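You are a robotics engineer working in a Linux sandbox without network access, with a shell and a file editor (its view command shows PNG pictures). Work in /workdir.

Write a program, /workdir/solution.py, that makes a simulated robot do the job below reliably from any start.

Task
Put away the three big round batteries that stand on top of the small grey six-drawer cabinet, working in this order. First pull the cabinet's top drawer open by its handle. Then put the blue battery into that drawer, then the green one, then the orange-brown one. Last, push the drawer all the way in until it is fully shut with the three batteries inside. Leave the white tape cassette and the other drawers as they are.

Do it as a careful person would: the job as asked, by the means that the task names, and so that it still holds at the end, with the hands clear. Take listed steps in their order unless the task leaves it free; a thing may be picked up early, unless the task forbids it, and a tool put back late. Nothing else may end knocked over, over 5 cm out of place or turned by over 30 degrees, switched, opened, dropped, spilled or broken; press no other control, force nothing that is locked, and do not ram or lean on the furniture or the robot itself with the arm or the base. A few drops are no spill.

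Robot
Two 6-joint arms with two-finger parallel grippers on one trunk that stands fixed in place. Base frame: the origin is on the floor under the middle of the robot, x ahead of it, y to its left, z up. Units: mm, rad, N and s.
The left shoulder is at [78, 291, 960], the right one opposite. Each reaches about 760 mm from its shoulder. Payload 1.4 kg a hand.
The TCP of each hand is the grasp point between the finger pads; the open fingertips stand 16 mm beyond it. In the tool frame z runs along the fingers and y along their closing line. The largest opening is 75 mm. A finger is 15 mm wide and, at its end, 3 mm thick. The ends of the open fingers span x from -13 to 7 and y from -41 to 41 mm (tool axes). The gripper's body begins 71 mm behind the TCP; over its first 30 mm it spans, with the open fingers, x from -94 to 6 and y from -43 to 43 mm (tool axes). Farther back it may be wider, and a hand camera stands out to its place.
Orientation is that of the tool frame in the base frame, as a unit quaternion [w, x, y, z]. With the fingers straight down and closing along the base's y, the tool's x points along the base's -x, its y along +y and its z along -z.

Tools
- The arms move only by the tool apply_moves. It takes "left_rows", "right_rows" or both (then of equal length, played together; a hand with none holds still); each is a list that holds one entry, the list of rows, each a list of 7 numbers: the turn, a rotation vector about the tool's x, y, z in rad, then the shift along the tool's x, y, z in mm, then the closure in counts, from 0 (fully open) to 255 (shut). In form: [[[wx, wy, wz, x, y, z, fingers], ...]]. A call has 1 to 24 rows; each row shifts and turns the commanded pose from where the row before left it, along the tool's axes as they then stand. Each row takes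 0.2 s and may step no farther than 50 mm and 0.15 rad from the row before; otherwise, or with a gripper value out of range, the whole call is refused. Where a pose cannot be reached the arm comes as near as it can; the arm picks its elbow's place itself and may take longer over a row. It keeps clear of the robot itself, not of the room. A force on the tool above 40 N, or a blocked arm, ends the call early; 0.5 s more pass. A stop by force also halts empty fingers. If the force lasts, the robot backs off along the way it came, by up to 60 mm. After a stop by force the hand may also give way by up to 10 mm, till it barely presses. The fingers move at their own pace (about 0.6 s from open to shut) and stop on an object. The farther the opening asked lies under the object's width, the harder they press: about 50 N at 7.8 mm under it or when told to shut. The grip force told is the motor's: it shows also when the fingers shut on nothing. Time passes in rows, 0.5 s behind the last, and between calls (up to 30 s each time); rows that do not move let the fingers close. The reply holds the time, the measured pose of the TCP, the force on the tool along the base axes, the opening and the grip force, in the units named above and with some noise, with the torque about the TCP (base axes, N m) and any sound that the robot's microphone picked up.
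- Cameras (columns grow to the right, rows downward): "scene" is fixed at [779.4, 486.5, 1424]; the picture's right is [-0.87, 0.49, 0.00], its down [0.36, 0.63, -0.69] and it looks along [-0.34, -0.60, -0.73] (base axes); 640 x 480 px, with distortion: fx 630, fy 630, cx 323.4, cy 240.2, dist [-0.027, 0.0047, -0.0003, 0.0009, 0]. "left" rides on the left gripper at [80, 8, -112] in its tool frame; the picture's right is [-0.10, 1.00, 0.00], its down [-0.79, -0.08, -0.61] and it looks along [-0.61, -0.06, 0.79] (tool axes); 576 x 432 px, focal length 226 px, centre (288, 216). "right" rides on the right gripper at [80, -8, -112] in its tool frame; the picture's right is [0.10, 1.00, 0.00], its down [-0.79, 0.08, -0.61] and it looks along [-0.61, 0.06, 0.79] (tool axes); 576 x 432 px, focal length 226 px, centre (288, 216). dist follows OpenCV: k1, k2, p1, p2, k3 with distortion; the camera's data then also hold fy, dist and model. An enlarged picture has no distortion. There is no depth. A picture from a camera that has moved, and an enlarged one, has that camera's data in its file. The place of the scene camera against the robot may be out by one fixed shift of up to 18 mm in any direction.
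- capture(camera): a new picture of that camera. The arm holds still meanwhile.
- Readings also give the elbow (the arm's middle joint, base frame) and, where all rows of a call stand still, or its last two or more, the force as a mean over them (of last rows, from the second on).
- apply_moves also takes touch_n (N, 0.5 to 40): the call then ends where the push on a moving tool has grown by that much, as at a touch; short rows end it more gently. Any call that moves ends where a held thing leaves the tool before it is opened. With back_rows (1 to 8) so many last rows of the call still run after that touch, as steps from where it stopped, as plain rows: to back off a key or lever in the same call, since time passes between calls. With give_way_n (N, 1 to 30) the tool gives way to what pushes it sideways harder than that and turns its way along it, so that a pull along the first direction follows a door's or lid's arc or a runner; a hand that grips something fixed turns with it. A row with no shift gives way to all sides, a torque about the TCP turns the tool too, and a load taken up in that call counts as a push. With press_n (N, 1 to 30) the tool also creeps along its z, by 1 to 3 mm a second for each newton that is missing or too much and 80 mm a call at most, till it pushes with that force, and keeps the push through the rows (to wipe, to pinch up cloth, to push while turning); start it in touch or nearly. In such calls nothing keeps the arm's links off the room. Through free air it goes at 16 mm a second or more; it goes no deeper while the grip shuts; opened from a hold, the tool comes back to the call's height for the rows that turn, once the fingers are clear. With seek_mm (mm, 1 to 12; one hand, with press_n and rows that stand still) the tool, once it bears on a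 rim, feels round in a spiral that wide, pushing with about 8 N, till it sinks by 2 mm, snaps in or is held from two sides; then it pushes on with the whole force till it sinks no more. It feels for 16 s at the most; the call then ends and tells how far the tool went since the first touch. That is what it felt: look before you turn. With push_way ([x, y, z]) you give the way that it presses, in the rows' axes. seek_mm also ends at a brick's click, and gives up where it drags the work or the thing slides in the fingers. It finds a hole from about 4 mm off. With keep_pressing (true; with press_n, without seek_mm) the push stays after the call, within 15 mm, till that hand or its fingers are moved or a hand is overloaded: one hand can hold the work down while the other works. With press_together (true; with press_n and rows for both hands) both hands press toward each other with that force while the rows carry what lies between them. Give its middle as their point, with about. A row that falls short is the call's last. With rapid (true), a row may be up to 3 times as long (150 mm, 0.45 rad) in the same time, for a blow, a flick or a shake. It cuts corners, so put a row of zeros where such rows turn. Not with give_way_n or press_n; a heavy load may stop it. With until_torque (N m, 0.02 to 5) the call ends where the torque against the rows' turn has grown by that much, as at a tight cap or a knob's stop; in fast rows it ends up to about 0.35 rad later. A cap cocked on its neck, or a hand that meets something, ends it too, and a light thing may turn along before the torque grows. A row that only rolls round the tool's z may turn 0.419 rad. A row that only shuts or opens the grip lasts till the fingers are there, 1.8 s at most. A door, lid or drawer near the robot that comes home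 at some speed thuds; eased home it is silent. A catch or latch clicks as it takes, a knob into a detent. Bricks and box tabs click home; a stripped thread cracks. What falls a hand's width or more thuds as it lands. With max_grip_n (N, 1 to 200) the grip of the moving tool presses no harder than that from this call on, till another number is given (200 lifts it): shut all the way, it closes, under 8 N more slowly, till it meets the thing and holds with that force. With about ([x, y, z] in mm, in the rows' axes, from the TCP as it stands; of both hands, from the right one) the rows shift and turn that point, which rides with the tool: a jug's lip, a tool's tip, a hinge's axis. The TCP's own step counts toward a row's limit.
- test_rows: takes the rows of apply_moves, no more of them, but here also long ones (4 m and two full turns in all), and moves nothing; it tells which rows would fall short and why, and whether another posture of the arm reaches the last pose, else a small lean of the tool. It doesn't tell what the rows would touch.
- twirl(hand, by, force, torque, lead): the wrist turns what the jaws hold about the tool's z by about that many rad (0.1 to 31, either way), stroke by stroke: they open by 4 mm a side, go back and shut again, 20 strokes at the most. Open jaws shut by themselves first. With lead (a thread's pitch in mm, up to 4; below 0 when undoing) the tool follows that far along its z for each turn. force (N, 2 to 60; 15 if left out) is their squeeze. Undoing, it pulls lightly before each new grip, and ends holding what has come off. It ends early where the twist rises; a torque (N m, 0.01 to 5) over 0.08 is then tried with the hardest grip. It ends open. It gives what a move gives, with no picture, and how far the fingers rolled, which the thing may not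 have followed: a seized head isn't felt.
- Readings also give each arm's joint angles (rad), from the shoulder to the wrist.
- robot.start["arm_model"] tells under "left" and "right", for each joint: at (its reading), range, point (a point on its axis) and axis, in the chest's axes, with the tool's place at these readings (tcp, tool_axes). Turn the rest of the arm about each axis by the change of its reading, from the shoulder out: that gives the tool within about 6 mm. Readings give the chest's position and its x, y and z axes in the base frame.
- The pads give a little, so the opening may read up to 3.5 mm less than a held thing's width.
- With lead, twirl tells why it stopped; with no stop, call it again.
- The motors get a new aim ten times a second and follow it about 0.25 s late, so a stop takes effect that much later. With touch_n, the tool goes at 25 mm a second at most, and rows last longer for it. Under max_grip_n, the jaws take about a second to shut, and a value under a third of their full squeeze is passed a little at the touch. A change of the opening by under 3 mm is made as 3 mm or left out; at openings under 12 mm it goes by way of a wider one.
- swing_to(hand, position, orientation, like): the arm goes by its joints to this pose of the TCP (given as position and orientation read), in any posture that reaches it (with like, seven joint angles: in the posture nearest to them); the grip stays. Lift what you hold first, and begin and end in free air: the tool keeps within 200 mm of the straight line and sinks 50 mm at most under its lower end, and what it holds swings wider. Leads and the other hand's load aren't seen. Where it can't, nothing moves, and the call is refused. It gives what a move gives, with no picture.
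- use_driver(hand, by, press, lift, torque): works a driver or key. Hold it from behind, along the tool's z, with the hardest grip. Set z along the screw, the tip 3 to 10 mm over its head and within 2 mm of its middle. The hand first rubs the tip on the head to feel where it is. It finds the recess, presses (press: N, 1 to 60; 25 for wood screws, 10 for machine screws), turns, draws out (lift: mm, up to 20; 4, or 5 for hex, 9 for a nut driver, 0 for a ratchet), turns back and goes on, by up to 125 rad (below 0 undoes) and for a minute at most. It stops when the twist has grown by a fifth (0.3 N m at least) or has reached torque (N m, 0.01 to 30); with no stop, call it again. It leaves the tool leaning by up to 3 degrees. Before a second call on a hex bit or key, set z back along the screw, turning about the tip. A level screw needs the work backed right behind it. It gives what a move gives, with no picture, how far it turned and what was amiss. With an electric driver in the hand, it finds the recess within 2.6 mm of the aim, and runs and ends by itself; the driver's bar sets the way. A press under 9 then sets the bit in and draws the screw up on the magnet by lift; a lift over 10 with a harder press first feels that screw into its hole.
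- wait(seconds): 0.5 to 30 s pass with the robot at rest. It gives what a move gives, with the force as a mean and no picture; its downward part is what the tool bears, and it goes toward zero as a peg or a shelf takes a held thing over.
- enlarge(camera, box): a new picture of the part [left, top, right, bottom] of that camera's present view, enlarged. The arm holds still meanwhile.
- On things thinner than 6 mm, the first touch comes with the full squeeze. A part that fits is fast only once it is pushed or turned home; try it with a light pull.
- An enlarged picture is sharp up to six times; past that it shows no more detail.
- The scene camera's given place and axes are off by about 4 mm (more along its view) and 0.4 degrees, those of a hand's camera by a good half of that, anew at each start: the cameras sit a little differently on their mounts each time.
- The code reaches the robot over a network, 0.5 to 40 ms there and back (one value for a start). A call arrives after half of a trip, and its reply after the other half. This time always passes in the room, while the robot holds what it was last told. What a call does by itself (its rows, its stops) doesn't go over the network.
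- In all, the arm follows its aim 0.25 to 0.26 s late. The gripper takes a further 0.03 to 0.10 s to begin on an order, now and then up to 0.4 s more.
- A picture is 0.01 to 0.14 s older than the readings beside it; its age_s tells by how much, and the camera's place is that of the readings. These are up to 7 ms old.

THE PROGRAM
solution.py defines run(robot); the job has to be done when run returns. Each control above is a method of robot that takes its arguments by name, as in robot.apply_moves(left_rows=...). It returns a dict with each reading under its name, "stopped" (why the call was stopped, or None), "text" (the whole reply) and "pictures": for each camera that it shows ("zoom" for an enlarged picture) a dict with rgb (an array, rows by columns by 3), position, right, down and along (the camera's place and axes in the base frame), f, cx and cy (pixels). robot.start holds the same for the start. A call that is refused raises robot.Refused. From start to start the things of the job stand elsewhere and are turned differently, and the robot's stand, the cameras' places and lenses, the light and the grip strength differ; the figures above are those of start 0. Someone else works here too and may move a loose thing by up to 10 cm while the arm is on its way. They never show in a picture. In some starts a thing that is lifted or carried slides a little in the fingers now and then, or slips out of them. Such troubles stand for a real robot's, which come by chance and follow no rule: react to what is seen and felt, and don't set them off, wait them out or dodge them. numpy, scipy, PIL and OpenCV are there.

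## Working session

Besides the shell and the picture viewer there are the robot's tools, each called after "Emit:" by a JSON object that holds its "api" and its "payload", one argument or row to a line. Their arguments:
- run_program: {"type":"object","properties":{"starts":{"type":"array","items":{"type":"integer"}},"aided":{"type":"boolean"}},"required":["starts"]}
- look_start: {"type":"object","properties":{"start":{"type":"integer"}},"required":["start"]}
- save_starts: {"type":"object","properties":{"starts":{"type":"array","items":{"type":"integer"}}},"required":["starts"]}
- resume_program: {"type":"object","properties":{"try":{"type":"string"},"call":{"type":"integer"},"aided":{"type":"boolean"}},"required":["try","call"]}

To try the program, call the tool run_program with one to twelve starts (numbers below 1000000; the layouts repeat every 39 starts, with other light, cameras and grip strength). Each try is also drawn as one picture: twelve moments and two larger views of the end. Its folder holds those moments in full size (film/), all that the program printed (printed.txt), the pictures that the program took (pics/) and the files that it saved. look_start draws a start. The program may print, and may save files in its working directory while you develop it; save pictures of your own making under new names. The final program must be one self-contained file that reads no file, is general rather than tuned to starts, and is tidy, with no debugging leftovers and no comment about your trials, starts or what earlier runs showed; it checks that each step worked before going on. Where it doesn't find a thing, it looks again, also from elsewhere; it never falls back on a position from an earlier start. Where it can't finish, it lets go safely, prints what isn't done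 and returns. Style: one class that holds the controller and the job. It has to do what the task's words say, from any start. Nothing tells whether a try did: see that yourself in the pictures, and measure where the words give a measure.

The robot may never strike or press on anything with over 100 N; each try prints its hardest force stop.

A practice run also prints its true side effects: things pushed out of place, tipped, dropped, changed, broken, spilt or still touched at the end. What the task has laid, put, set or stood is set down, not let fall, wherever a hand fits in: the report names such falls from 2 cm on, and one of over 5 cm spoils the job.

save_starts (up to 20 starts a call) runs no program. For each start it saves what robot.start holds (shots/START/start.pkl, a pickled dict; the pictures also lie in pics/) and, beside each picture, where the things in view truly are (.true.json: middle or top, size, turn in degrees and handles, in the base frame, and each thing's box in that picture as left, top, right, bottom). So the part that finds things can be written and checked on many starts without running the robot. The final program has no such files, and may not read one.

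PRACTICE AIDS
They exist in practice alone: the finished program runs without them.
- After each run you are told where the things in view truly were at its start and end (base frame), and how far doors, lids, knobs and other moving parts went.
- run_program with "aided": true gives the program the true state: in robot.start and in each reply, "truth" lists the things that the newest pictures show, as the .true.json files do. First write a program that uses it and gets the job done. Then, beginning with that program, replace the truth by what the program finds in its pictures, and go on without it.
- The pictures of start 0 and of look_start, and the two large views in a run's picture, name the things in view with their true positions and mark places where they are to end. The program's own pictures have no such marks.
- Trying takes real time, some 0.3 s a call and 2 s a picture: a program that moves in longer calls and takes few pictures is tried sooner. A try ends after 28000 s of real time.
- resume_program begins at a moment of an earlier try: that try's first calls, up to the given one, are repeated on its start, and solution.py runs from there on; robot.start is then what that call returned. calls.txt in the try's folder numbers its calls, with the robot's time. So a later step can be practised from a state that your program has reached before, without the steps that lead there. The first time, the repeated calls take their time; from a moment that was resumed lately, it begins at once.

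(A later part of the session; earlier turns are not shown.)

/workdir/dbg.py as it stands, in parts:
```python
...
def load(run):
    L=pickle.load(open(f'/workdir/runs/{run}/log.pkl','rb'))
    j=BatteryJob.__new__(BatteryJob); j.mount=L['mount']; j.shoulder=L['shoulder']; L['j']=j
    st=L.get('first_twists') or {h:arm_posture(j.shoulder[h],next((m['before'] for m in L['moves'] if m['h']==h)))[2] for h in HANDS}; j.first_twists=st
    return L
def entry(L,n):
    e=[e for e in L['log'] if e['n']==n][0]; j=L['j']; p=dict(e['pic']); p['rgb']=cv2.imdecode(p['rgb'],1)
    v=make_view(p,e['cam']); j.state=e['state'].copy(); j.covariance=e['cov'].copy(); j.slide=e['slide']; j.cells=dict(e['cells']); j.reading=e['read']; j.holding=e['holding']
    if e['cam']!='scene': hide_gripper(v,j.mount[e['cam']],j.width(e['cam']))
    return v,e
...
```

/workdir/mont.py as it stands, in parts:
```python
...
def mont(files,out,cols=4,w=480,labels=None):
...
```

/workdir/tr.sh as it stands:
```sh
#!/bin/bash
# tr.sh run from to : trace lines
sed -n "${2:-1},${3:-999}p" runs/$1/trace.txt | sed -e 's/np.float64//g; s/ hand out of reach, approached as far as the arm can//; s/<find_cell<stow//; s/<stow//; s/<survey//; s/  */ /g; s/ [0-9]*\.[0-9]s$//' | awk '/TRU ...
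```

```bash
cd /workdir && W=210 ./tr.sh 040_start25 425 515 | grep -vE "park|travel"
```

```text
 TRUTH 403 {'slide': 243.9, 'cells': [(-50, 45, 545, 0), (-82, -52, 545, 0), (-153, 16, 552, 3)]}
404 416.7 l 4 shift<set_down<put [-128.2 19.2 569. ] F [-1 1 2] w 32.2
 TRUTH 404 {'slide': 243.9, 'cells': [(-50, 45, 545, 0), (-82, -52, 545, 0), (-149, 14, 553, 4)]}
405 418.1 l 4 shift<set_down<put [-128.5 19.1 563.5] F [-2 1 2] w 32.2
 TRUTH 405 {'slide': 243.9, 'cells': [(-50, 45, 545, 0), (-82, -52, 545, 0), (-150, 14, 547, 4)]}
406 419.4 l 4 shift<set_down<put [-125.4 17.6 562.9] F [0 1 3] w 32.2
 TRUTH 406 {'slide': 243.9, 'cells': [(-50, 45, 545, 0), (-82, -52, 545, 0), (-147, 12, 547, 4)]}
407 420.9 l 4 grip<set_down<put [-124.2 16.2 563.9] F [-2 0 3] w 54.3
 TRUTH 407 {'slide': 243.9, 'cells': [(-50, 45, 545, 0), (-82, -52, 545, 0), (-146, 10, 545, 0)]}
 > calibrate 411 scene 122
 > calibrate 412 left 98 [27.7 5.1 -1.5] [-0.6 0. 0.7 -1. -1.7 0.6]
 > calibrate 413 right 135 [ 0.3 -7.9 1.8] [-0.5 0.6 -0.2 4.3 0.7 1.6]
 > note_things b[-27.6 46.3 546. ] g[-58.4 -52.1 546.1] o[-146.9 8.2 546. ] cass [211.8 1.1 640. ]
 > plan_handle left [90. 0.] -10.0
 > calibrate 418 left 39 [27.4 2.6 -1.9] [-0.5 0.1 0.6 -1. -1.7 0.8]
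419 433.5 l 9 move<take_handle<shut_drawer [-287.7 -2.5 602.8] F [0 1 2] w 31.6
 > calibrate 420 left 0 [27.4 2.6 -1.9] [-0.5 0.1 0.6 -1. -1.7 0.8]
421 435.8 l 8 shift<take_handle<shut_drawer [-286.9 -0. 554.4] F [-1 1 3] w 31.6
422 437.4 l 4 grip<take_handle<shut_drawer [-285.7 0.1 554. ] F [-1 -1 1] w 0.0
423 438.7 l 4 leave_handle<take_handle<shut_drawer [-286.1 -0.3 554.1] F [0 0 1] w 0.0
424 440.4 l 4 grip<leave_handle<take_handle<shut_drawer [-286.2 -0.5 554.2] F [0 2 2] w 30.0
 TRUTH 424 {'slide': 243.6, 'cells': [(-50, 45, 545, 0), (-81, -52, 545, 0), (-145, 10, 545, 0)]}
425 442.3 l 7 shift<leave_handle<take_handle<shut_drawer [-288.6 1.3 597.5] F [ 1 -2 -3] w 30.0
426 443.9 l 5 shift<leave_handle<take_handle<shut_drawer [-287. -1.1 637.9] F [ 1 -1 -2] w 30.0
427 446.0 l 8 shift<leave_handle<take_handle<shut_drawer [-212.6 2.5 747.7] F [-1 0 -2] w 30.0
 > calibrate 430 scene 124
 > calibrate 431 left 99 [27.4 4. -3.2] [-0.5 0.1 0.5 -1. -1.8 0.9]
 > calibrate 432 right 136 [ 0.1 -8.3 1.8] [-0.5 0.6 -0.2 4.3 0.7 1.6]
 > measure_slide 243.0
 > plan_handle left [90. 0.] -10.0
 > calibrate 437 left 41 [26.3 3. -2. ] [-0.5 0.2 0.5 -1. -1.8 1. ]
438 455.7 l 9 move<take_handle<shut_drawer [-286.9 -1.9 605.2] F [0 1 1] w 32.2
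 > calibrate 439 left 0 [26.3 3. -2. ] [-0.5 0.2 0.5 -1. -1.8 1. ]
440 458.0 l 8 shift<take_handle<shut_drawer [-282.8 -0.8 556.3] F [-1 1 3] w 32.2
 TRUTH 440 {'slide': 233.9, 'cells': [(-40, 45, 545, 0), (-72, -52, 545, 0), (-136, 10, 545, 0)]}
441 459.5 l 4 grip<take_handle<shut_drawer [-283. -1.1 555.6] F [-1 2 3] w 0.0
442 460.8 l 4 leave_handle<take_handle<shut_drawer [-282.6 -1.1 555.8] F [-1 1 1] w 0.0
443 462.3 l 4 grip<leave_handle<take_handle<shut_drawer [-283. -1.5 555.8] F [0 0 1] w 30.0
444 464.3 l 7 shift<leave_handle<take_handle<shut_drawer [-286. 1.6 600.6] F [ 1 -2 -4] w 30.0
445 465.8 l 5 shift<leave_handle<take_handle<shut_drawer [-284.1 -2.7 636.2] F [ 1 -2 -3] w 30.0
446 467.9 l 8 shift<leave_handle<take_handle<shut_drawer [-210.4 -0.4 744.5] F [ 0 1 -2] w 30.0
 > calibrate 449 scene 126
 > calibrate 450 left 101 [25. 4.8 -2.5] [-0.5 0.2 0.4 -1. -1.8 1.2]
 > calibrate 451 right 137 [ 0.2 -8.4 1.7] [-0.5 0.6 -0.2 4.3 0.7 1.6]
 > measure_slide 233.0
 > plan_handle left [90. 0.] -10.0
 > calibrate 456 left 41 [25.2 3.4 -1.3] [-0.5 0.2 0.3 -0.9 -1.8 1.3]
457 477.4 l 9 move<take_handle<shut_drawer [-278.5 -1.8 603.6] F [0 3 3] w 31.9
 > calibrate 458 left 0 [25.2 3.4 -1.3] [-0.5 0.2 0.3 -0.9 -1.8 1.3]
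459 479.8 l 8 shift<take_handle<shut_drawer [-268.6 -1.9 567.2] F [-3 3 12] w 31.9
 TRUTH 459 {'slide': 225.3, 'cells': [(-31, 45, 545, 0), (-63, -52, 545, 0), (-127, 10, 545, 0)]}
460 481.1 l 4 settle<take_handle<shut_drawer [-262.5 -2.1 565.8] F [-3 2 18] w 32.2
 TRUTH 460 {'slide': 218.2, 'cells': [(-24, 45, 545, 0), (-56, -52, 545, 0), (-120, 10, 545, 0)]}
461 482.4 l 4 leave_handle<take_handle<shut_drawer [-261.9 -2.5 566.8] F [-1 2 6] w 31.9
462 483.7 l 4 grip<leave_handle<take_handle<shut_drawer [-263.8 -3.9 565.2] F [-2 2 4] w 29.1
463 485.6 l 7 shift<leave_handle<take_handle<shut_drawer [-269.1 -0.7 602.9] F [ 3 -1 -3] w 29.1
464 487.2 l 5 shift<leave_handle<take_handle<shut_drawer [-267.5 -5.3 637.6] F [ 2 -2 -2] w 29.1
465 489.3 l 8 shift<leave_handle<take_handle<shut_drawer [-193.6 -5.9 746.1] F [-1 1 -2] w 29.1
 > calibrate 468 scene 125
 > calibrate 469 left 98 [24.3 5.2 -1.7] [-0.5 0.2 0.3 -0.9 -1.9 1.4]
 > calibrate 470 right 135 [ 0.3 -8.4 1.9] [-0.5 0.6 -0.2 4.3 0.7 1.6]
 > measure_slide 218.0
 > plan_handle left [90. 0.] -10.0
 > calibrate 475 left 40 [23.9 3.7 -0.9] [-0.5 0.2 0.2 -0.8 -1.9 1.5]
476 498.9 l 9 move<take_handle<shut_drawer [-264.3 -1.1 603.9] F [-1 3 3] w 31.9
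 > calibrate 477 left 0 [23.9 3.7 -0.9] [-0.5 0.2 0.2 -0.8 -1.9 1.5]
478 501.2 l 8 shift<take_handle<shut_drawer [-252.8 -0.9 567.6] F [-4 3 12] w 31.9
 TRUTH 478 {'slide': 209.4, 'cells': [(-15, 45, 545, 0), (-47, -52, 545, 0), (-111, 10, 545, 0)]}
479 502.5 l 4 settle<take_handle<shut_drawer [-247.1 -1.4 566.3] F [-3 2 16] w 32.2
 TRUTH 479 {'slide': 202.1, 'cells': [(-8, 45, 545, 0), (-40, -52, 545, 0), (-104, 10, 545, 0)]}
480 503.9 l 4 leave_handle<take_handle<shut_drawer [-246.5 -1.9 567.5] F [-1 2 5] w 31.9
481 505.2 l 4 grip<leave_handle<take_handle<shut_drawer [-248.6 -3.3 564.1] F [0 0 3] w 29.1
482 507.1 l 7 shift<leave_handle<take_handle<shut_drawer [-254.5 0.4 602.1] F [ 2 -2 -2] w 29.1
483 508.6 l 5 shift<leave_handle<take_handle<shut_drawer [-250.3 -6.1 638.8] F [ 3 -1 -3] w 29.1
484 510.7 l 8 shift<leave_handle<take_handle<shut_drawer [-179.7 -2.7 746.5] F [-1 1 -2] w 29.1
 > calibrate 487 scene 124
 > calibrate 488 left 98 [23.4 5. -1.8] [-0.5 0.2 0.2 -0.8 -1.9 1.6]
 > calibrate 489 right 132 [ 0.4 -8.4 1.9] [-0.5 0.6 -0.2 4.3 0.7 1.6]
 > measure_slide 202.0
```

View /workdir/runs/040_start25/film.png

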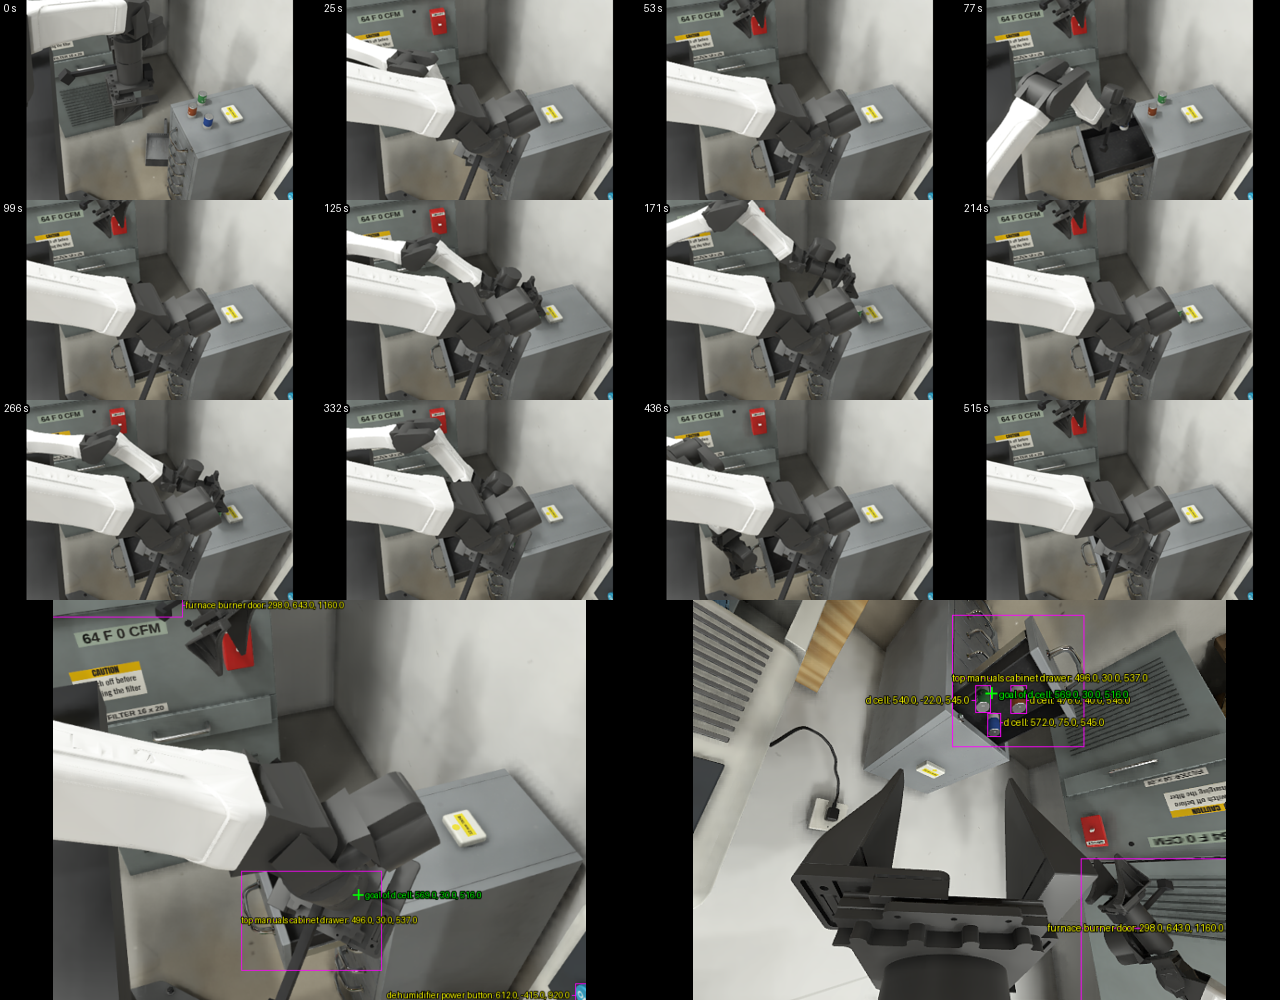

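```bash
cd /workdir && W=170 ./tr.sh 040_start25 95 425 | grep -vE "park|travel|calibrate [0-9]+ (scene|right)" | uniq -c | cut -c5- | cut -c1-170 | head -190
```

```text
  1  TRUTH 72 {'slide': 243.9, 'cells': [(-50, 45, 545, 0), (125, 102, 650, 0), (59, 52, 650, 0)]}
  1  > calibrate 77 left 147 [2.3 4.6 3.2] [-0.6 0.1 -0. -0.5 -1.9 0.2]
  1  > note_things b[-50.8 45.1 546.2] g[125.5 102.4 650. ] o[ 58.4 51.1 650. ] cass [210.1 0.6 640. ]
  1  > calibrate 80 left 147 [2.3 4.7 3.1] [-0.5 0.1 -0. -0.5 -1.9 0.2]
  1  > note_things b[-51.3 44.5 546.1] g[125.7 101.9 650. ] o[ 57.9 53.1 649.9] cass [210.1 0.6 640. ]
  1  > plan_pick left [125.7 101.9 664.8] az -4 tilt 49 bite 16 open 75 room 6 lim [2.3]
  1 84 105.2 l 5 move<hover<pick [105.4 104.7 714.1] F [-6 2 3] w 74.5
  1  TRUTH 84 {'slide': 243.9, 'cells': [(-50, 45, 545, 0), (146, 9, 650, 0), (59, 52, 650, 0)]}
  1  > calibrate 85 left 46 [2.1 5.2 2.2] [-0.5 0.2 0. -0.6 -1.8 0.4]
  1  > note_things b?[-51.3 44.5 546.1] g[157.1 3.4 649.8] o[ 61.4 50.7 650.3] cass [211. 1.3 640. ]
  1  > close_look True [115. 100.5 710.4] az -4 tilt 48 s [12.1 -0.2 -0.4]
  1  > plan_pick left [150. 5. 681.1] az -12 tilt 70 bite 8 open 75 room 0 lim [5.7]
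  1 90 109.3 l 4 move<hover<pick [128.4 9.4 756.1] F [-1 1 2] w 74.5
  1  > calibrate 91 left 23 [10.9 1. -0.1] [-0.5 0.2 0.1 -0.7 -1.8 0.4]
  1  > note_things b?[-51.3 44.5 546.1] g[154.1 5. 649.7] o?[ 61.4 50.7 650.3] cass [210.9 1.3 640. ]
  1  > close_look True [126. 10.8 755.7] az -12 tilt 70 s [10.1 1.1 -0.9]
  1  > plan_pick left [150.3 5.9 681. ] az -12 tilt 70 bite 11 open 75 room 0 lim [4.7]
  1 94 112.0 l 7 move<pick_stretched<pick [141.7 7.1 713. ] F [-7 2 4] w 74.5
  1 95 115.0 l 12 shift<pick_stretched<pick [164.5 -1.5 714.7] F [-7 3 4] w 74.5
  1  > close_look True [165.3 -3.8 713.5] az -12 tilt 73 s [10.9 -1.2 -2. ]
  1 98 118.0 l 7 shift<lower_by_sight<pick_stretched<pick [164.4 1.7 702.7] F [ 0 -1 0] w 74.5
  1  > close_look True [164.6 1.2 702.9] az -12 tilt 72 s [11.3 -2. -1.6]
  1 101 121.0 l 7 shift<lower_by_sight<pick_stretched<pick [160.2 5. 685.4] F [-5 3 4] w 74.5
  2  > close_look False [159.1 8.2 686.1] az -12 tilt 72 s [10.1 1.1 -0.9]
  1  > close_look False [159.1 8.3 686.1] az -12 tilt 72 s [10.1 1.1 -0.9]
  1  > close_look False [159.2 8.3 686.1] az -12 tilt 72 s [10.1 1.1 -0.9]
  2  > close_look False [159.2 8.4 686.1] az -12 tilt 72 s [10.1 1.1 -0.9]
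  1  > close_look False [159.2 8.5 686.1] az -12 tilt 72 s [10.1 1.1 -0.9]
  1  > close_look False [159.3 8.5 686.1] az -12 tilt 72 s [10.1 1.1 -0.9]
  1  > close_look False [159.3 8.6 686.1] az -12 tilt 72 s [10.1 1.1 -0.9]
  1  > close_look False [159.3 8.6 686. ] az -12 tilt 72 s [10.1 1.1 -0.9]
  2  > close_look False [159.2 8.8 685.9] az -12 tilt 72 s [10.1 1.1 -0.9]
  1 126 137.2 l 14 bend_wrist<pick_stretched<pick [173.4 5. 718.9] F [-2 0 1] w 74.5
  1  TRUTH 126 {'slide': 243.9, 'cells': [(-50, 45, 545, 0), (146, 9, 650, 0), (66, 52, 650, 0)]}
  1 127 140.5 l 14 shift<pick_stretched<pick [142.8 18.8 734.4] F [ 6 -2 -5] w 74.5
  1  TRUTH 127 {'slide': 243.9, 'cells': [(-50, 45, 545, 0), (146, 9, 650, 0), (67, 52, 650, 0)]}
  1  > calibrate 132 left 133 [3.2 3.7 1.4] [-0.5 0.3 -0.1 -0.4 -1.9 0.4]
  1  > note_things b[-51.4 44.7 546.1] g[145.4 8. 650. ] o[ 65.5 52.9 649.9] cass [210.2 0.5 640. ]
  1  > plan_pick left [142.3 9.8 675.3] az -30 tilt 66 bite 11 open 75 room 0 lim [2.3]
  1 136 153.0 l 4 move<hover<pick [122.1 21.2 739. ] F [-6 2 2] w 74.5
  1  > calibrate 137 left 52 [2.9 5.2 1.2] [-0.4 0.3 -0. -0.6 -1.8 0.5]
  1  > note_things b?[-51.4 44.7 546.1] g[169.5 -4. 649.3] o?[ 65.5 52.9 649.9] cass [210.9 1.3 640. ]
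  1  > close_look True [133.2 17.8 738.6] az -30 tilt 65 s [14.3 -0.2 1. ]
  1  > plan_pick left [149.7 1.4 680.6] az -15 tilt 70 bite -5 open 75 room -0 lim [6.3]
  1 142 156.8 l 4 move<hover<pick [125.2 9.1 745.6] F [ 5 -2 -4] w 74.5
  1  > calibrate 143 left 26 [14. 1.9 0.8] [-0.5 0.3 0. -0.6 -1.8 0.5]
  1  > note_things b?[-51.4 44.7 546.1] g[164.6 3.2 650. ] o?[ 65.5 52.9 649.9] cass [210.9 1.2 640. ]
  1  > close_look True [130.8 8.4 743.5] az -16 tilt 69 s [20. -0.9 -1.1]
  1  > plan_pick left [152.2 10.4 681.3] az -30 tilt 70 bite 1 open 75 room 0 lim [9.1]
  1 148 160.7 l 4 move<hover<pick [129.6 22.1 746.3] F [ 0 0 -3] w 74.5
  1  > calibrate 149 left 35 [18.8 -0.9 -1.7] [-0.5 0.3 0.1 -0.7 -1.8 0.5]
  1  > note_things b?[-51.4 44.7 546.1] g[227.7 -33.3 638.4] L77 o?[ 65.5 52.9 649.9] cass [211. 1.2 640. ]
  1  > close_look False [128.3 22.1 745.6] az -30 tilt 69 s [18.8 -0.9 -1.7]
  1  > plan_pick None
  1  > calibrate 155 left 104 [19.8 4.3 -2. ] [-0.6 0.2 0. -0.5 -1.8 0.4]
  1  > note_things b[-51.3 45.1 546.2] g[156.2 11.5 650. ] o[ 78.1 53.5 649.9] cass [210.5 1.7 640. ]
  1  > plan_pick left [151.9 12.9 677.8] az -18 tilt 68 bite 10 open 75 room 0 lim [8.5]
  1 159 172.0 l 4 move<hover<pick [127.6 20.4 744.3] F [-6 2 4] w 74.5
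  1  > calibrate 160 left 39 [19.9 5.4 0.6] [-0.6 0.2 0.2 -0.6 -1.8 0.4]
  1  > note_things b?[-51.3 45.1 546.2] g[170.6 5.8 649.5] o?[ 78.1 53.5 649.9] cass [211.2 1.2 640. ]
  1  > close_look True [131.3 19.3 745.7] az -17 tilt 67 s [23.5 3. -0.9]
  1  > plan_pick left [154.5 11. 680.7] az -18 tilt 70 bite -2 open 75 room -0 lim [10.1]
  1 163 174.7 l 7 move<pick_stretched<pick [143. 14.5 712.2] F [-7 2 4] w 74.5
  1 164 177.2 l 10 shift<pick_stretched<pick [174.4 2.1 716.3] F [-8 3 5] w 74.5
  1  > close_look False [174.4 2.1 716.3] az -18 tilt 73 s [23.5 3. -0.9]
  2  > close_look False [174.4 2.2 716.3] az -18 tilt 73 s [23.5 3. -0.9]
  3  > close_look False [174.5 2.2 716.4] az -18 tilt 73 s [23.5 3. -0.9]
  3  > close_look False [174.5 2.2 716.3] az -18 tilt 73 s [23.5 3. -0.9]
  5  > close_look False [174.6 2.2 716.3] az -18 tilt 73 s [23.5 3. -0.9]
  1 193 195.5 l 14 bend_wrist<pick_stretched<pick [188.7 -2.9 750.2] F [-1 0 1] w 74.5
  1  TRUTH 193 {'slide': 243.9, 'cells': [(-50, 45, 545, 0), (146, 9, 650, 0), (71, 51, 651, 5)]}
  1 194 198.2 l 11 shift<pick_stretched<pick [158.9 9.2 765.6] F [ 6 -2 -4] w 74.5
  1  TRUTH 194 {'slide': 243.9, 'cells': [(-50, 45, 545, 0), (146, 9, 650, 0), (70, 52, 650, 0)]}
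  1  > calibrate 198 left 101 [21.1 4.8 -1.7] [-0.6 0.2 0.2 -0.6 -1.8 0.3]
  1  > note_things b[-51.8 44.7 546.2] g[157.8 11. 650. ] o[ 82.7 53.6 649.9] cass [210.6 1.7 640. ]
  1  > plan_pick left [153.5 13.5 681.2] az -30 tilt 70 bite 10 open 75 room 0 lim [9.1]
  1 202 208.9 l 4 move<hover<pick [132.2 25.8 751.7] F [-3 2 2] w 74.5
  1  > calibrate 203 left 40 [20.5 4.6 -1.4] [-0.6 0.1 0.2 -0.6 -1.7 0.3]
  1  > note_things b?[-51.8 44.7 546.2] g[213.9 -25. 638.5] L73 o?[ 82.7 53.6 649.9] cass [210.7 1.3 640. ]
  1  > close_look False [131.5 25.6 752.2] az -30 tilt 69 s [20.5 4.6 -1.4]
  1  > plan_pick None
  1  > calibrate 209 left 109 [19.8 4.9 -1.9] [-0.6 0.1 0.2 -0.6 -1.7 0.3]
  1  > note_things b[-51.6 44.9 546.2] g[156.8 11.1 650. ] o[ 81.6 53.7 649.9] cass [210.6 1.6 640. ]
  1  > plan_pick left [148.7 11.9 681.2] az -6 tilt 70 bite 7 open 75 room 0 lim [8.1]
  1 213 220.3 l 4 move<hover<pick [123.9 13.4 751.7] F [-4 2 3] w 74.5
  1  > calibrate 214 left 29 [19.5 6.7 1.1] [-0.6 0.1 0.4 -0.7 -1.7 0.4]
  1  > note_things b?[-51.6 44.9 546.2] g[166.3 7.9 650.2] o?[ 81.6 53.7 649.9] cass [210.8 1.3 640. ]
  1  > close_look True [125.6 15. 753.3] az -5 tilt 70 s [21.6 6.3 -0.4]
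  1  > plan_pick left [155. 11.5 681.5] az -18 tilt 70 bite 3 open 75 room 0 lim [8.7]
  1 217 223.1 l 8 move<pick_stretched<pick [143.9 11.9 712.9] F [-7 3 4] w 74.5
  1 218 225.8 l 11 shift<pick_stretched<pick [174.3 1.4 717.4] F [-7 3 4] w 74.5
  1  > close_look False [174.3 1.5 717.4] az -18 tilt 73 s [21.6 6.3 -0.4]
  1  > close_look False [174.4 1.5 717.4] az -18 tilt 73 s [21.6 6.3 -0.4]
  2  > close_look False [174.4 1.6 717.4] az -18 tilt 73 s [21.6 6.3 -0.4]
  2  > close_look False [174.5 1.7 717.4] az -18 tilt 73 s [21.6 6.3 -0.4]
  1  > close_look False [174.5 1.8 717.4] az -18 tilt 73 s [21.6 6.3 -0.4]
  1  > close_look False [174.6 1.8 717.4] az -17 tilt 73 s [21.6 6.3 -0.4]
  2  > close_look False [174.6 1.9 717.4] az -17 tilt 73 s [21.6 6.3 -0.4]
  2  > close_look False [174.7 1.8 717.6] az -17 tilt 73 s [21.6 6.3 -0.4]
  2  > close_look False [174.7 1.9 717.6] az -17 tilt 73 s [21.6 6.3 -0.4]
  1 247 244.2 l 14 bend_wrist<pick_stretched<pick [189.5 -2.9 754. ] F [ 3 -2 1] w 74.5
  1  TRUTH 247 {'slide': 243.9, 'cells': [(-50, 45, 545, 0), (146, 9, 650, 0), (72, 51, 650, 0)]}
  1 248 247.1 l 12 shift<pick_stretched<pick [158.1 10.4 765.7] F [ 7 -2 -4] w 74.5
  1  > calibrate 252 left 107 [19.9 5.5 -1. ] [-0.6 0.1 0.4 -0.7 -1.7 0.4]
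  1  > note_things b[-51.5 45.2 546.2] g[157.3 10.6 650. ] o[ 83.6 52.9 649.9] cass [210.6 1.6 640. ]
  1  > plan_pick left [148.5 11.5 681.3] az -6 tilt 70 bite 6 open 75 room 0 lim [8.]
  1 256 258.1 l 4 move<hover<pick [125.2 13.5 750.9] F [-5 2 2] w 74.5
  1  > calibrate 257 left 29 [19.9 6.5 1.2] [-0.6 0.1 0.5 -0.8 -1.8 0.4]
  1  > note_things b?[-51.5 45.2 546.2] g[167.4 7.9 650.2] o?[ 83.6 52.9 649.9] cass [210.7 1.3 640. ]
  1  > close_look True [128.1 13.9 751.4] az -5 tilt 70 s [22.8 5.9 -0.5]
  1  > plan_pick left [155.1 11.8 681.4] az -18 tilt 70 bite 2 open 75 room 0 lim [9.3]
  1 260 260.9 l 8 move<pick_stretched<pick [144.9 14.2 712.5] F [-7 2 4] w 74.5
  1 261 263.6 l 11 shift<pick_stretched<pick [175.5 2. 716.5] F [-8 3 4] w 74.5
  2  > close_look False [175.5 2.1 716.5] az -17 tilt 72 s [22.8 5.9 -0.5]
  2  > close_look False [175.6 2.2 716.5] az -17 tilt 72 s [22.8 5.9 -0.5]
  1  > close_look False [175.6 2.3 716.5] az -17 tilt 72 s [22.8 5.9 -0.5]
  1  > close_look False [175.7 2.3 716.5] az -17 tilt 72 s [22.8 5.9 -0.5]
  2  > close_look False [175.7 2.4 716.5] az -17 tilt 72 s [22.8 5.9 -0.5]
  1  > close_look False [175.8 2.4 716.5] az -17 tilt 72 s [22.8 5.9 -0.5]
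  2  > close_look False [175.8 2.5 716.5] az -17 tilt 72 s [22.8 5.9 -0.5]
  1  > close_look False [175.8 2.6 716.7] az -17 tilt 72 s [22.8 5.9 -0.5]
  1  > close_look False [175.8 2.6 716.6] az -17 tilt 72 s [22.8 5.9 -0.5]
  1  > close_look False [175.9 2.6 716.6] az -17 tilt 72 s [22.8 5.9 -0.5]
  1 290 281.9 l 14 bend_wrist<pick_stretched<pick [190.4 -2.6 751.3] F [-3 1 2] w 74.5
  1  TRUTH 290 {'slide': 243.9, 'cells': [(-50, 45, 545, 0), (146, 9, 650, 0), (74, 51, 651, 2)]}
  1 291 284.6 l 11 shift<pick_stretched<pick [158.6 10.4 766. ] F [ 4 -2 -3] w 74.5
  1  TRUTH 291 {'slide': 243.9, 'cells': [(-50, 45, 545, 0), (146, 9, 650, 0), (74, 51, 650, 0)]}
  1  > calibrate 295 left 108 [20.5 5.6 -0.7] [-0.6 0.1 0.5 -0.8 -1.8 0.4]
  1  > note_things b[-51.8 45.3 546.2] g[157.3 10.8 650. ] o[ 85.5 52.9 649.9] cass [210.6 1.6 640. ]
  1  > plan_pick left [148.6 11.6 681.3] az -6 tilt 70 bite 6 open 75 room 0 lim [8.2]
  1 299 295.5 l 4 move<hover<pick [123. 15.7 750.2] F [-5 2 2] w 74.5
  1  > calibrate 300 left 32 [20.2 6.8 1.3] [-0.6 0. 0.6 -0.9 -1.8 0.4]
  1  > note_things b?[-51.8 45.3 546.2] g[167.7 8.2 650.1] o?[ 85.5 52.9 649.9] cass [210.7 1.3 640. ]
  1  > close_look True [125.7 16.3 750.5] az -5 tilt 70 s [23.3 6.2 -0.5]
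  1  > plan_pick left [147.9 10.2 681.4] az -6 tilt 70 bite -5 open 75 room -0 lim [9.4]
  1 303 298.1 l 7 move<pick_stretched<pick [137.2 12. 713. ] F [-6 2 4] w 74.5
  1 304 300.9 l 11 shift<pick_stretched<pick [167.6 0.6 717. ] F [-8 3 3] w 74.5
  1  > close_look True [167.2 -1.5 716.7] az -6 tilt 73 s [22.9 4. -0.8]
  1 307 304.1 l 8 shift<lower_by_sight<pick_stretched<pick [166.7 8.5 701.1] F [-5 2 3] w 74.5
  1  > close_look True [167.2 8.5 701.2] az -6 tilt 72 s [23.3 3.9 -0.7]
  1 310 306.9 l 6 shift<lower_by_sight<pick_stretched<pick [164.8 9.4 692.6] F [-4 1 4] w 74.5
  1  > close_look True [164.6 9.5 692.7] az -6 tilt 72 s [23.2 3.9 -0.6]
  1 313 309.7 l 6 bend_wrist<lower_by_sight<pick_stretched<pick [159.7 9.4 683. ] F [-6 2 4] w 74.5
  1  > close_look True [160.2 11.6 683.3] az -6 tilt 70 s [23.6 6.1 -0.3]
  1 316 312.1 l 4 bend_wrist<lower_by_sight<pick_stretched<pick [159. 10.4 682.1] F [-3 2 2] w 74.5
  1  > close_look True [159.9 11.1 682. ] az -6 tilt 70 s [24.6 6.8 -0.4]
  1 319 314.7 l 4 grip<shut_on<pick_stretched<pick [160. 11.3 681.9] F [-3 2 2] w 44.5
  1 320 316.8 l 4 grip<shut_on<pick_stretched<pick [159.8 11.5 681.6] F [-3 2 3] w 30.8
  1  TRUTH 320 {'slide': 243.9, 'cells': [(-50, 45, 545, 0), (150, 8, 650, 1), (74, 51, 650, 0)]}
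  1 321 320.1 l 14 bend_wrist<pick_stretched<pick [171.1 10.3 696.6] F [-7 3 3] w 30.8
  1  TRUTH 321 {'slide': 243.9, 'cells': [(-50, 45, 545, 0), (162, 3, 666, 6), (74, 51, 650, 0)]}
  1 322 322.9 l 11 shift<pick_stretched<pick [138.2 24.7 713.7] F [ 6 -3 -6] w 30.8
  1  TRUTH 322 {'slide': 243.9, 'cells': [(-50, 45, 545, 0), (130, 18, 682, 5), (74, 51, 650, 0)]}
  1  > still_held True [17.2 -5.2 17.1] tilt -56.3
  1  > plan_carry [ 38.7 -93.3 680.5] az -33 tilt 56 via [ 87.8 -34.7 720.8] cell [ 40. -100. 650.2]
  1 325 325.9 l 12 move<put [ 28.4 -87. 699.1] F [ 0 1 -4] w 30.8
  1  TRUTH 325 {'slide': 243.9, 'cells': [(-50, 45, 545, 0), (10, -90, 664, 17), (74, 51, 650, 0)]}
  1  > calibrate 326 left 30 [23.7 7. -1.3] [-0.6 0. 0.6 -0.9 -1.8 0.4]
  1  > still_held True [19.6 -3.3 16.3] tilt -65.4
  1  > plan_carry [ 39.6 -92.7 681.4] az -63 tilt 65 via [ 34.2 -89.4 706.9] cell [ 40. -100. 650.2]
  1 329 328.7 l 10 move<put [ 33.2 -90.2 695.3] F [-5 3 2] w 30.8
  1  TRUTH 329 {'slide': 243.9, 'cells': [(-50, 45, 545, 0), (14, -104, 663, 7), (74, 51, 650, 0)]}
  1  > calibrate 330 left 43 [26.2 6.1 0.6] [-0.6 0. 0.6 -0.8 -1.8 0.5]
  1  > still_held True [19.5 -3.2 16.5] tilt -65.9
  1 332 330.3 l 4 move<set_down<put [ 35.7 -91.3 685.4] F [-6 2 3] w 30.8
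  1  TRUTH 332 {'slide': 243.9, 'cells': [(-50, 45, 545, 0), (14, -105, 651, 6), (74, 51, 650, 0)]}
  1 333 331.6 l 4 settle<set_down<put [ 37.1 -91.9 686.4] F [-6 3 2] w 30.8
  1  TRUTH 333 {'slide': 243.9, 'cells': [(-50, 45, 545, 0), (16, -105, 653, 6), (74, 51, 650, 0)]}
  1 334 332.9 l 4 settle<set_down<put [ 37.2 -91.9 686.7] F [-4 0 0] w 30.8
  1 335 334.5 l 5 shift<set_down<put [ 38.8 -92.6 686. ] F [-6 2 3] w 30.8
  1  TRUTH 335 {'slide': 243.9, 'cells': [(-50, 45, 545, 0), (18, -106, 652, 5), (74, 51, 650, 0)]}
  1 336 335.8 l 4 shift<set_down<put [ 39.6 -92.8 684.9] F [-5 3 2] w 30.8
  1  TRUTH 336 {'slide': 243.9, 'cells': [(-50, 45, 545, 0), (18, -107, 651, 5), (74, 51, 650, 0)]}
  1 337 337.3 l 4 grip<set_down<put [ 42.5 -94.4 689. ] F [-6 2 3] w 53.8
  1  TRUTH 337 {'slide': 243.9, 'cells': [(-50, 45, 545, 0), (18, -104, 650, 0), (74, 51, 650, 0)]}
  1  > calibrate 342 left 101 [26.2 7. 0.6] [-0.6 0. 0.6 -0.8 -1.8 0.5]
  1  > note_things b[-51.6 45.3 546.2] g[ 34.3 -103.7 650.1] o[ 89.8 52.9 649.9] cass [211.9 1.1 640. ]
  1  > plan_pick right [ 34.3 -103.7 664.9] az 18 tilt 32 bite 16 open 75 room 20 lim [6.5]
  1 346 350.1 r 5 move<hover<pick [ 24.5 -108.2 717.5] F [-2 -1 2] w 75.0
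  1  > note_things b[-51.5 42.5 546.2] g[ 18.7 -103.8 648.8] o[ 75.6 53. 649.5] cass [211.8 1.6 640. ]
  1  > close_look True [ 24.9 -107.3 720.6] az 19 tilt 33 s [-0.8 -8.2 4.1]
  1  > plan_pick right [ 18.7 -103.8 663.6] az 19 tilt 32 bite 16 open 75 room 34 lim [6.3]
  1 350 353.7 r 9 move<pick [ 20.5 -105.4 669.9] F [-7 -4 2] w 75.0
  1  > close_look True [ 22.8 -105.6 666.8] az 19 tilt 32 s [ 1.6 -8.4 1. ]
  1 352 355.1 r 4 settle<pick [ 23.2 -103.6 666.2] F [0 0 2] w 75.0
  1 353 356.4 r 4 settle<pick [ 16. -104.9 658.9] F [3 0 0] w 75.0
  1 354 357.7 r 4 settle<pick [ 15.6 -104.7 660.5] F [-5 -4 2] w 75.0
  1 355 359.0 r 4 settle<pick [ 18.8 -103.2 663.8] F [-4 -2 2] w 75.0
  1 356 360.8 r 4 grip<shut_on<pick [ 19. -102.7 664.1] F [-1 -2 1] w 31.1
  1  TRUTH 356 {'slide': 243.9, 'cells': [(-50, 45, 545, 0), (18, -105, 650, 0), (74, 51, 650, 0)]}
```

```bash
cd /workdir && cat dbg.py | head -70; cat mont.py; ls runs/040_start25/pics | head -5;  ls runs/040_start25/pics | wc -l
```

```text
import glob,pickle,json,time,sys
from mont import mont
_s=''.join(open(_f).read() for _f in sorted(glob.glob('/workdir/src/[a-y]_*.py'))); open('/tmp/all.py','w').write(_s); exec(compile(_s,'/tmp/all.py','exec'))
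np.set_printoptions(precision=1,suppress=True,linewidth=170)
def true_cab(truth):
    t=[t for t in truth if t['name'].startswith('top man')][0]; a=-np.array(t['axis']); a/=np.linalg.norm(a)
    o=np.array(t['handles'][0])+(40+t['now'])*a; o[2]=0
    return pose(o,turn(np.arctan2(a[1],a[0])*Z))
def shot(s):
    return pickle.load(open(f'/workdir/shots/{s}/start.pkl','rb')),json.load(open(f'/workdir/shots/{s}/pics/000_scene.true.json'))['things']
def draw(view,cam,slide=0,im=None,col=(0,0,255)):
    im=view['rgb'][...,::-1].copy() if im is None else im
    m,h,s=edge_pieces(cam[:3,3],slide)[:3]
    for u in project(view,cam,m):
        if np.isfinite(u).all() and abs(u).max()<2000: cv2.circle(im,(round(u[0]*16),round(u[1]*16)),20,col,-1,cv2.LINE_AA,4)
    return im
def rpose(r,h):
    q=r[h+'_orientation']; return pose(r[h+'_position'],Rotation.from_quat([*q[1:],q[0]]).as_matrix())
def dd(a,b):
    d=difference(a,b); d[3:]=np.degrees(d[3:]); return d
def load(run):
    L=pickle.load(open(f'/workdir/runs/{run}/log.pkl','rb'))
    j=BatteryJob.__new__(BatteryJob); j.mount=L['mount']; j.shoulder=L['shoulder']; L['j']=j
    st=L.get('first_twists') or {h:arm_posture(j.shoulder[h],next((m['before'] for m in L['moves'] if m['h']==h)))[2] for h in HANDS}; j.first_twists=st
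    return L
def entry(L,n):
    e=[e for e in L['log'] if e['n']==n][0]; j=L['j']; p=dict(e['pic']); p['rgb']=cv2.imdecode(p['rgb'],1)
    v=make_view(p,e['cam']); j.state=e['state'].copy(); j.covariance=e['cov'].copy(); j.slide=e['slide']; j.cells=dict(e['cells']); j.reading=e['read']; j.holding=e['holding']
    if e['cam']!='scene': hide_gripper(v,j.mount[e['cam']],j.width(e['cam']))
    return v,e
def dots(im,px,col=(0,0,255),r=1.2):
    for u in px:
        if np.isfinite(u).all() and abs(u).max()<2000: cv2.circle(im,(round(u[0]*16),round(u[1]*16)),int(r*16),col,-1,cv2.LINE_AA,4)
    return im
import cv2,sys,numpy as np
def mont(files,out,cols=4,w=480,labels=None):
    ims=[]
    for i,f in enumerate(files):
        im=cv2.imread(f) if isinstance(f,str) else f
        im=cv2.resize(im,(w,w*3//4),interpolation=cv2.INTER_AREA)
        if labels: cv2.putText(im,str(labels[i]),(5,20),0,0.6,(0,255,255),2)
        ims.append(im)
    while len(ims)%cols: ims.append(np.zeros_like(ims[0]))
    cv2.imwrite(out,np.vstack([np.hstack(ims[i:i+cols]) for i in range(0,len(ims),cols)]))
if __name__=='__main__':
    cam=sys.argv[1]; ss=[int(a) for a in sys.argv[3:]]
    mont([f'shots/{s}/pics/000_{cam}.png' for s in ss],sys.argv[2],labels=ss)
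000_left.json
000_left.png
000_right.json
000_right.png
000_scene.json
384
```

```bash
cd /workdir && cat > t7.py <<'E'
from dbg import *
run=sys.argv[1]; L=load(run); ns=[int(a) for a in sys.argv[2:]]
have=[e['n'] for e in L['log']]
ns=[min(have,key=lambda h:(abs(h-n))) for n in ns]
mont([entry(L,n)[0]['rgb'][...,::-1].copy() for n in ns],'v/a.png',cols=min(4,len(ns)),w=400,labels=ns)
E
python3 t7.py 040_start25 85 87 100 103 137 149 166 315
```

```text
(no output)
```

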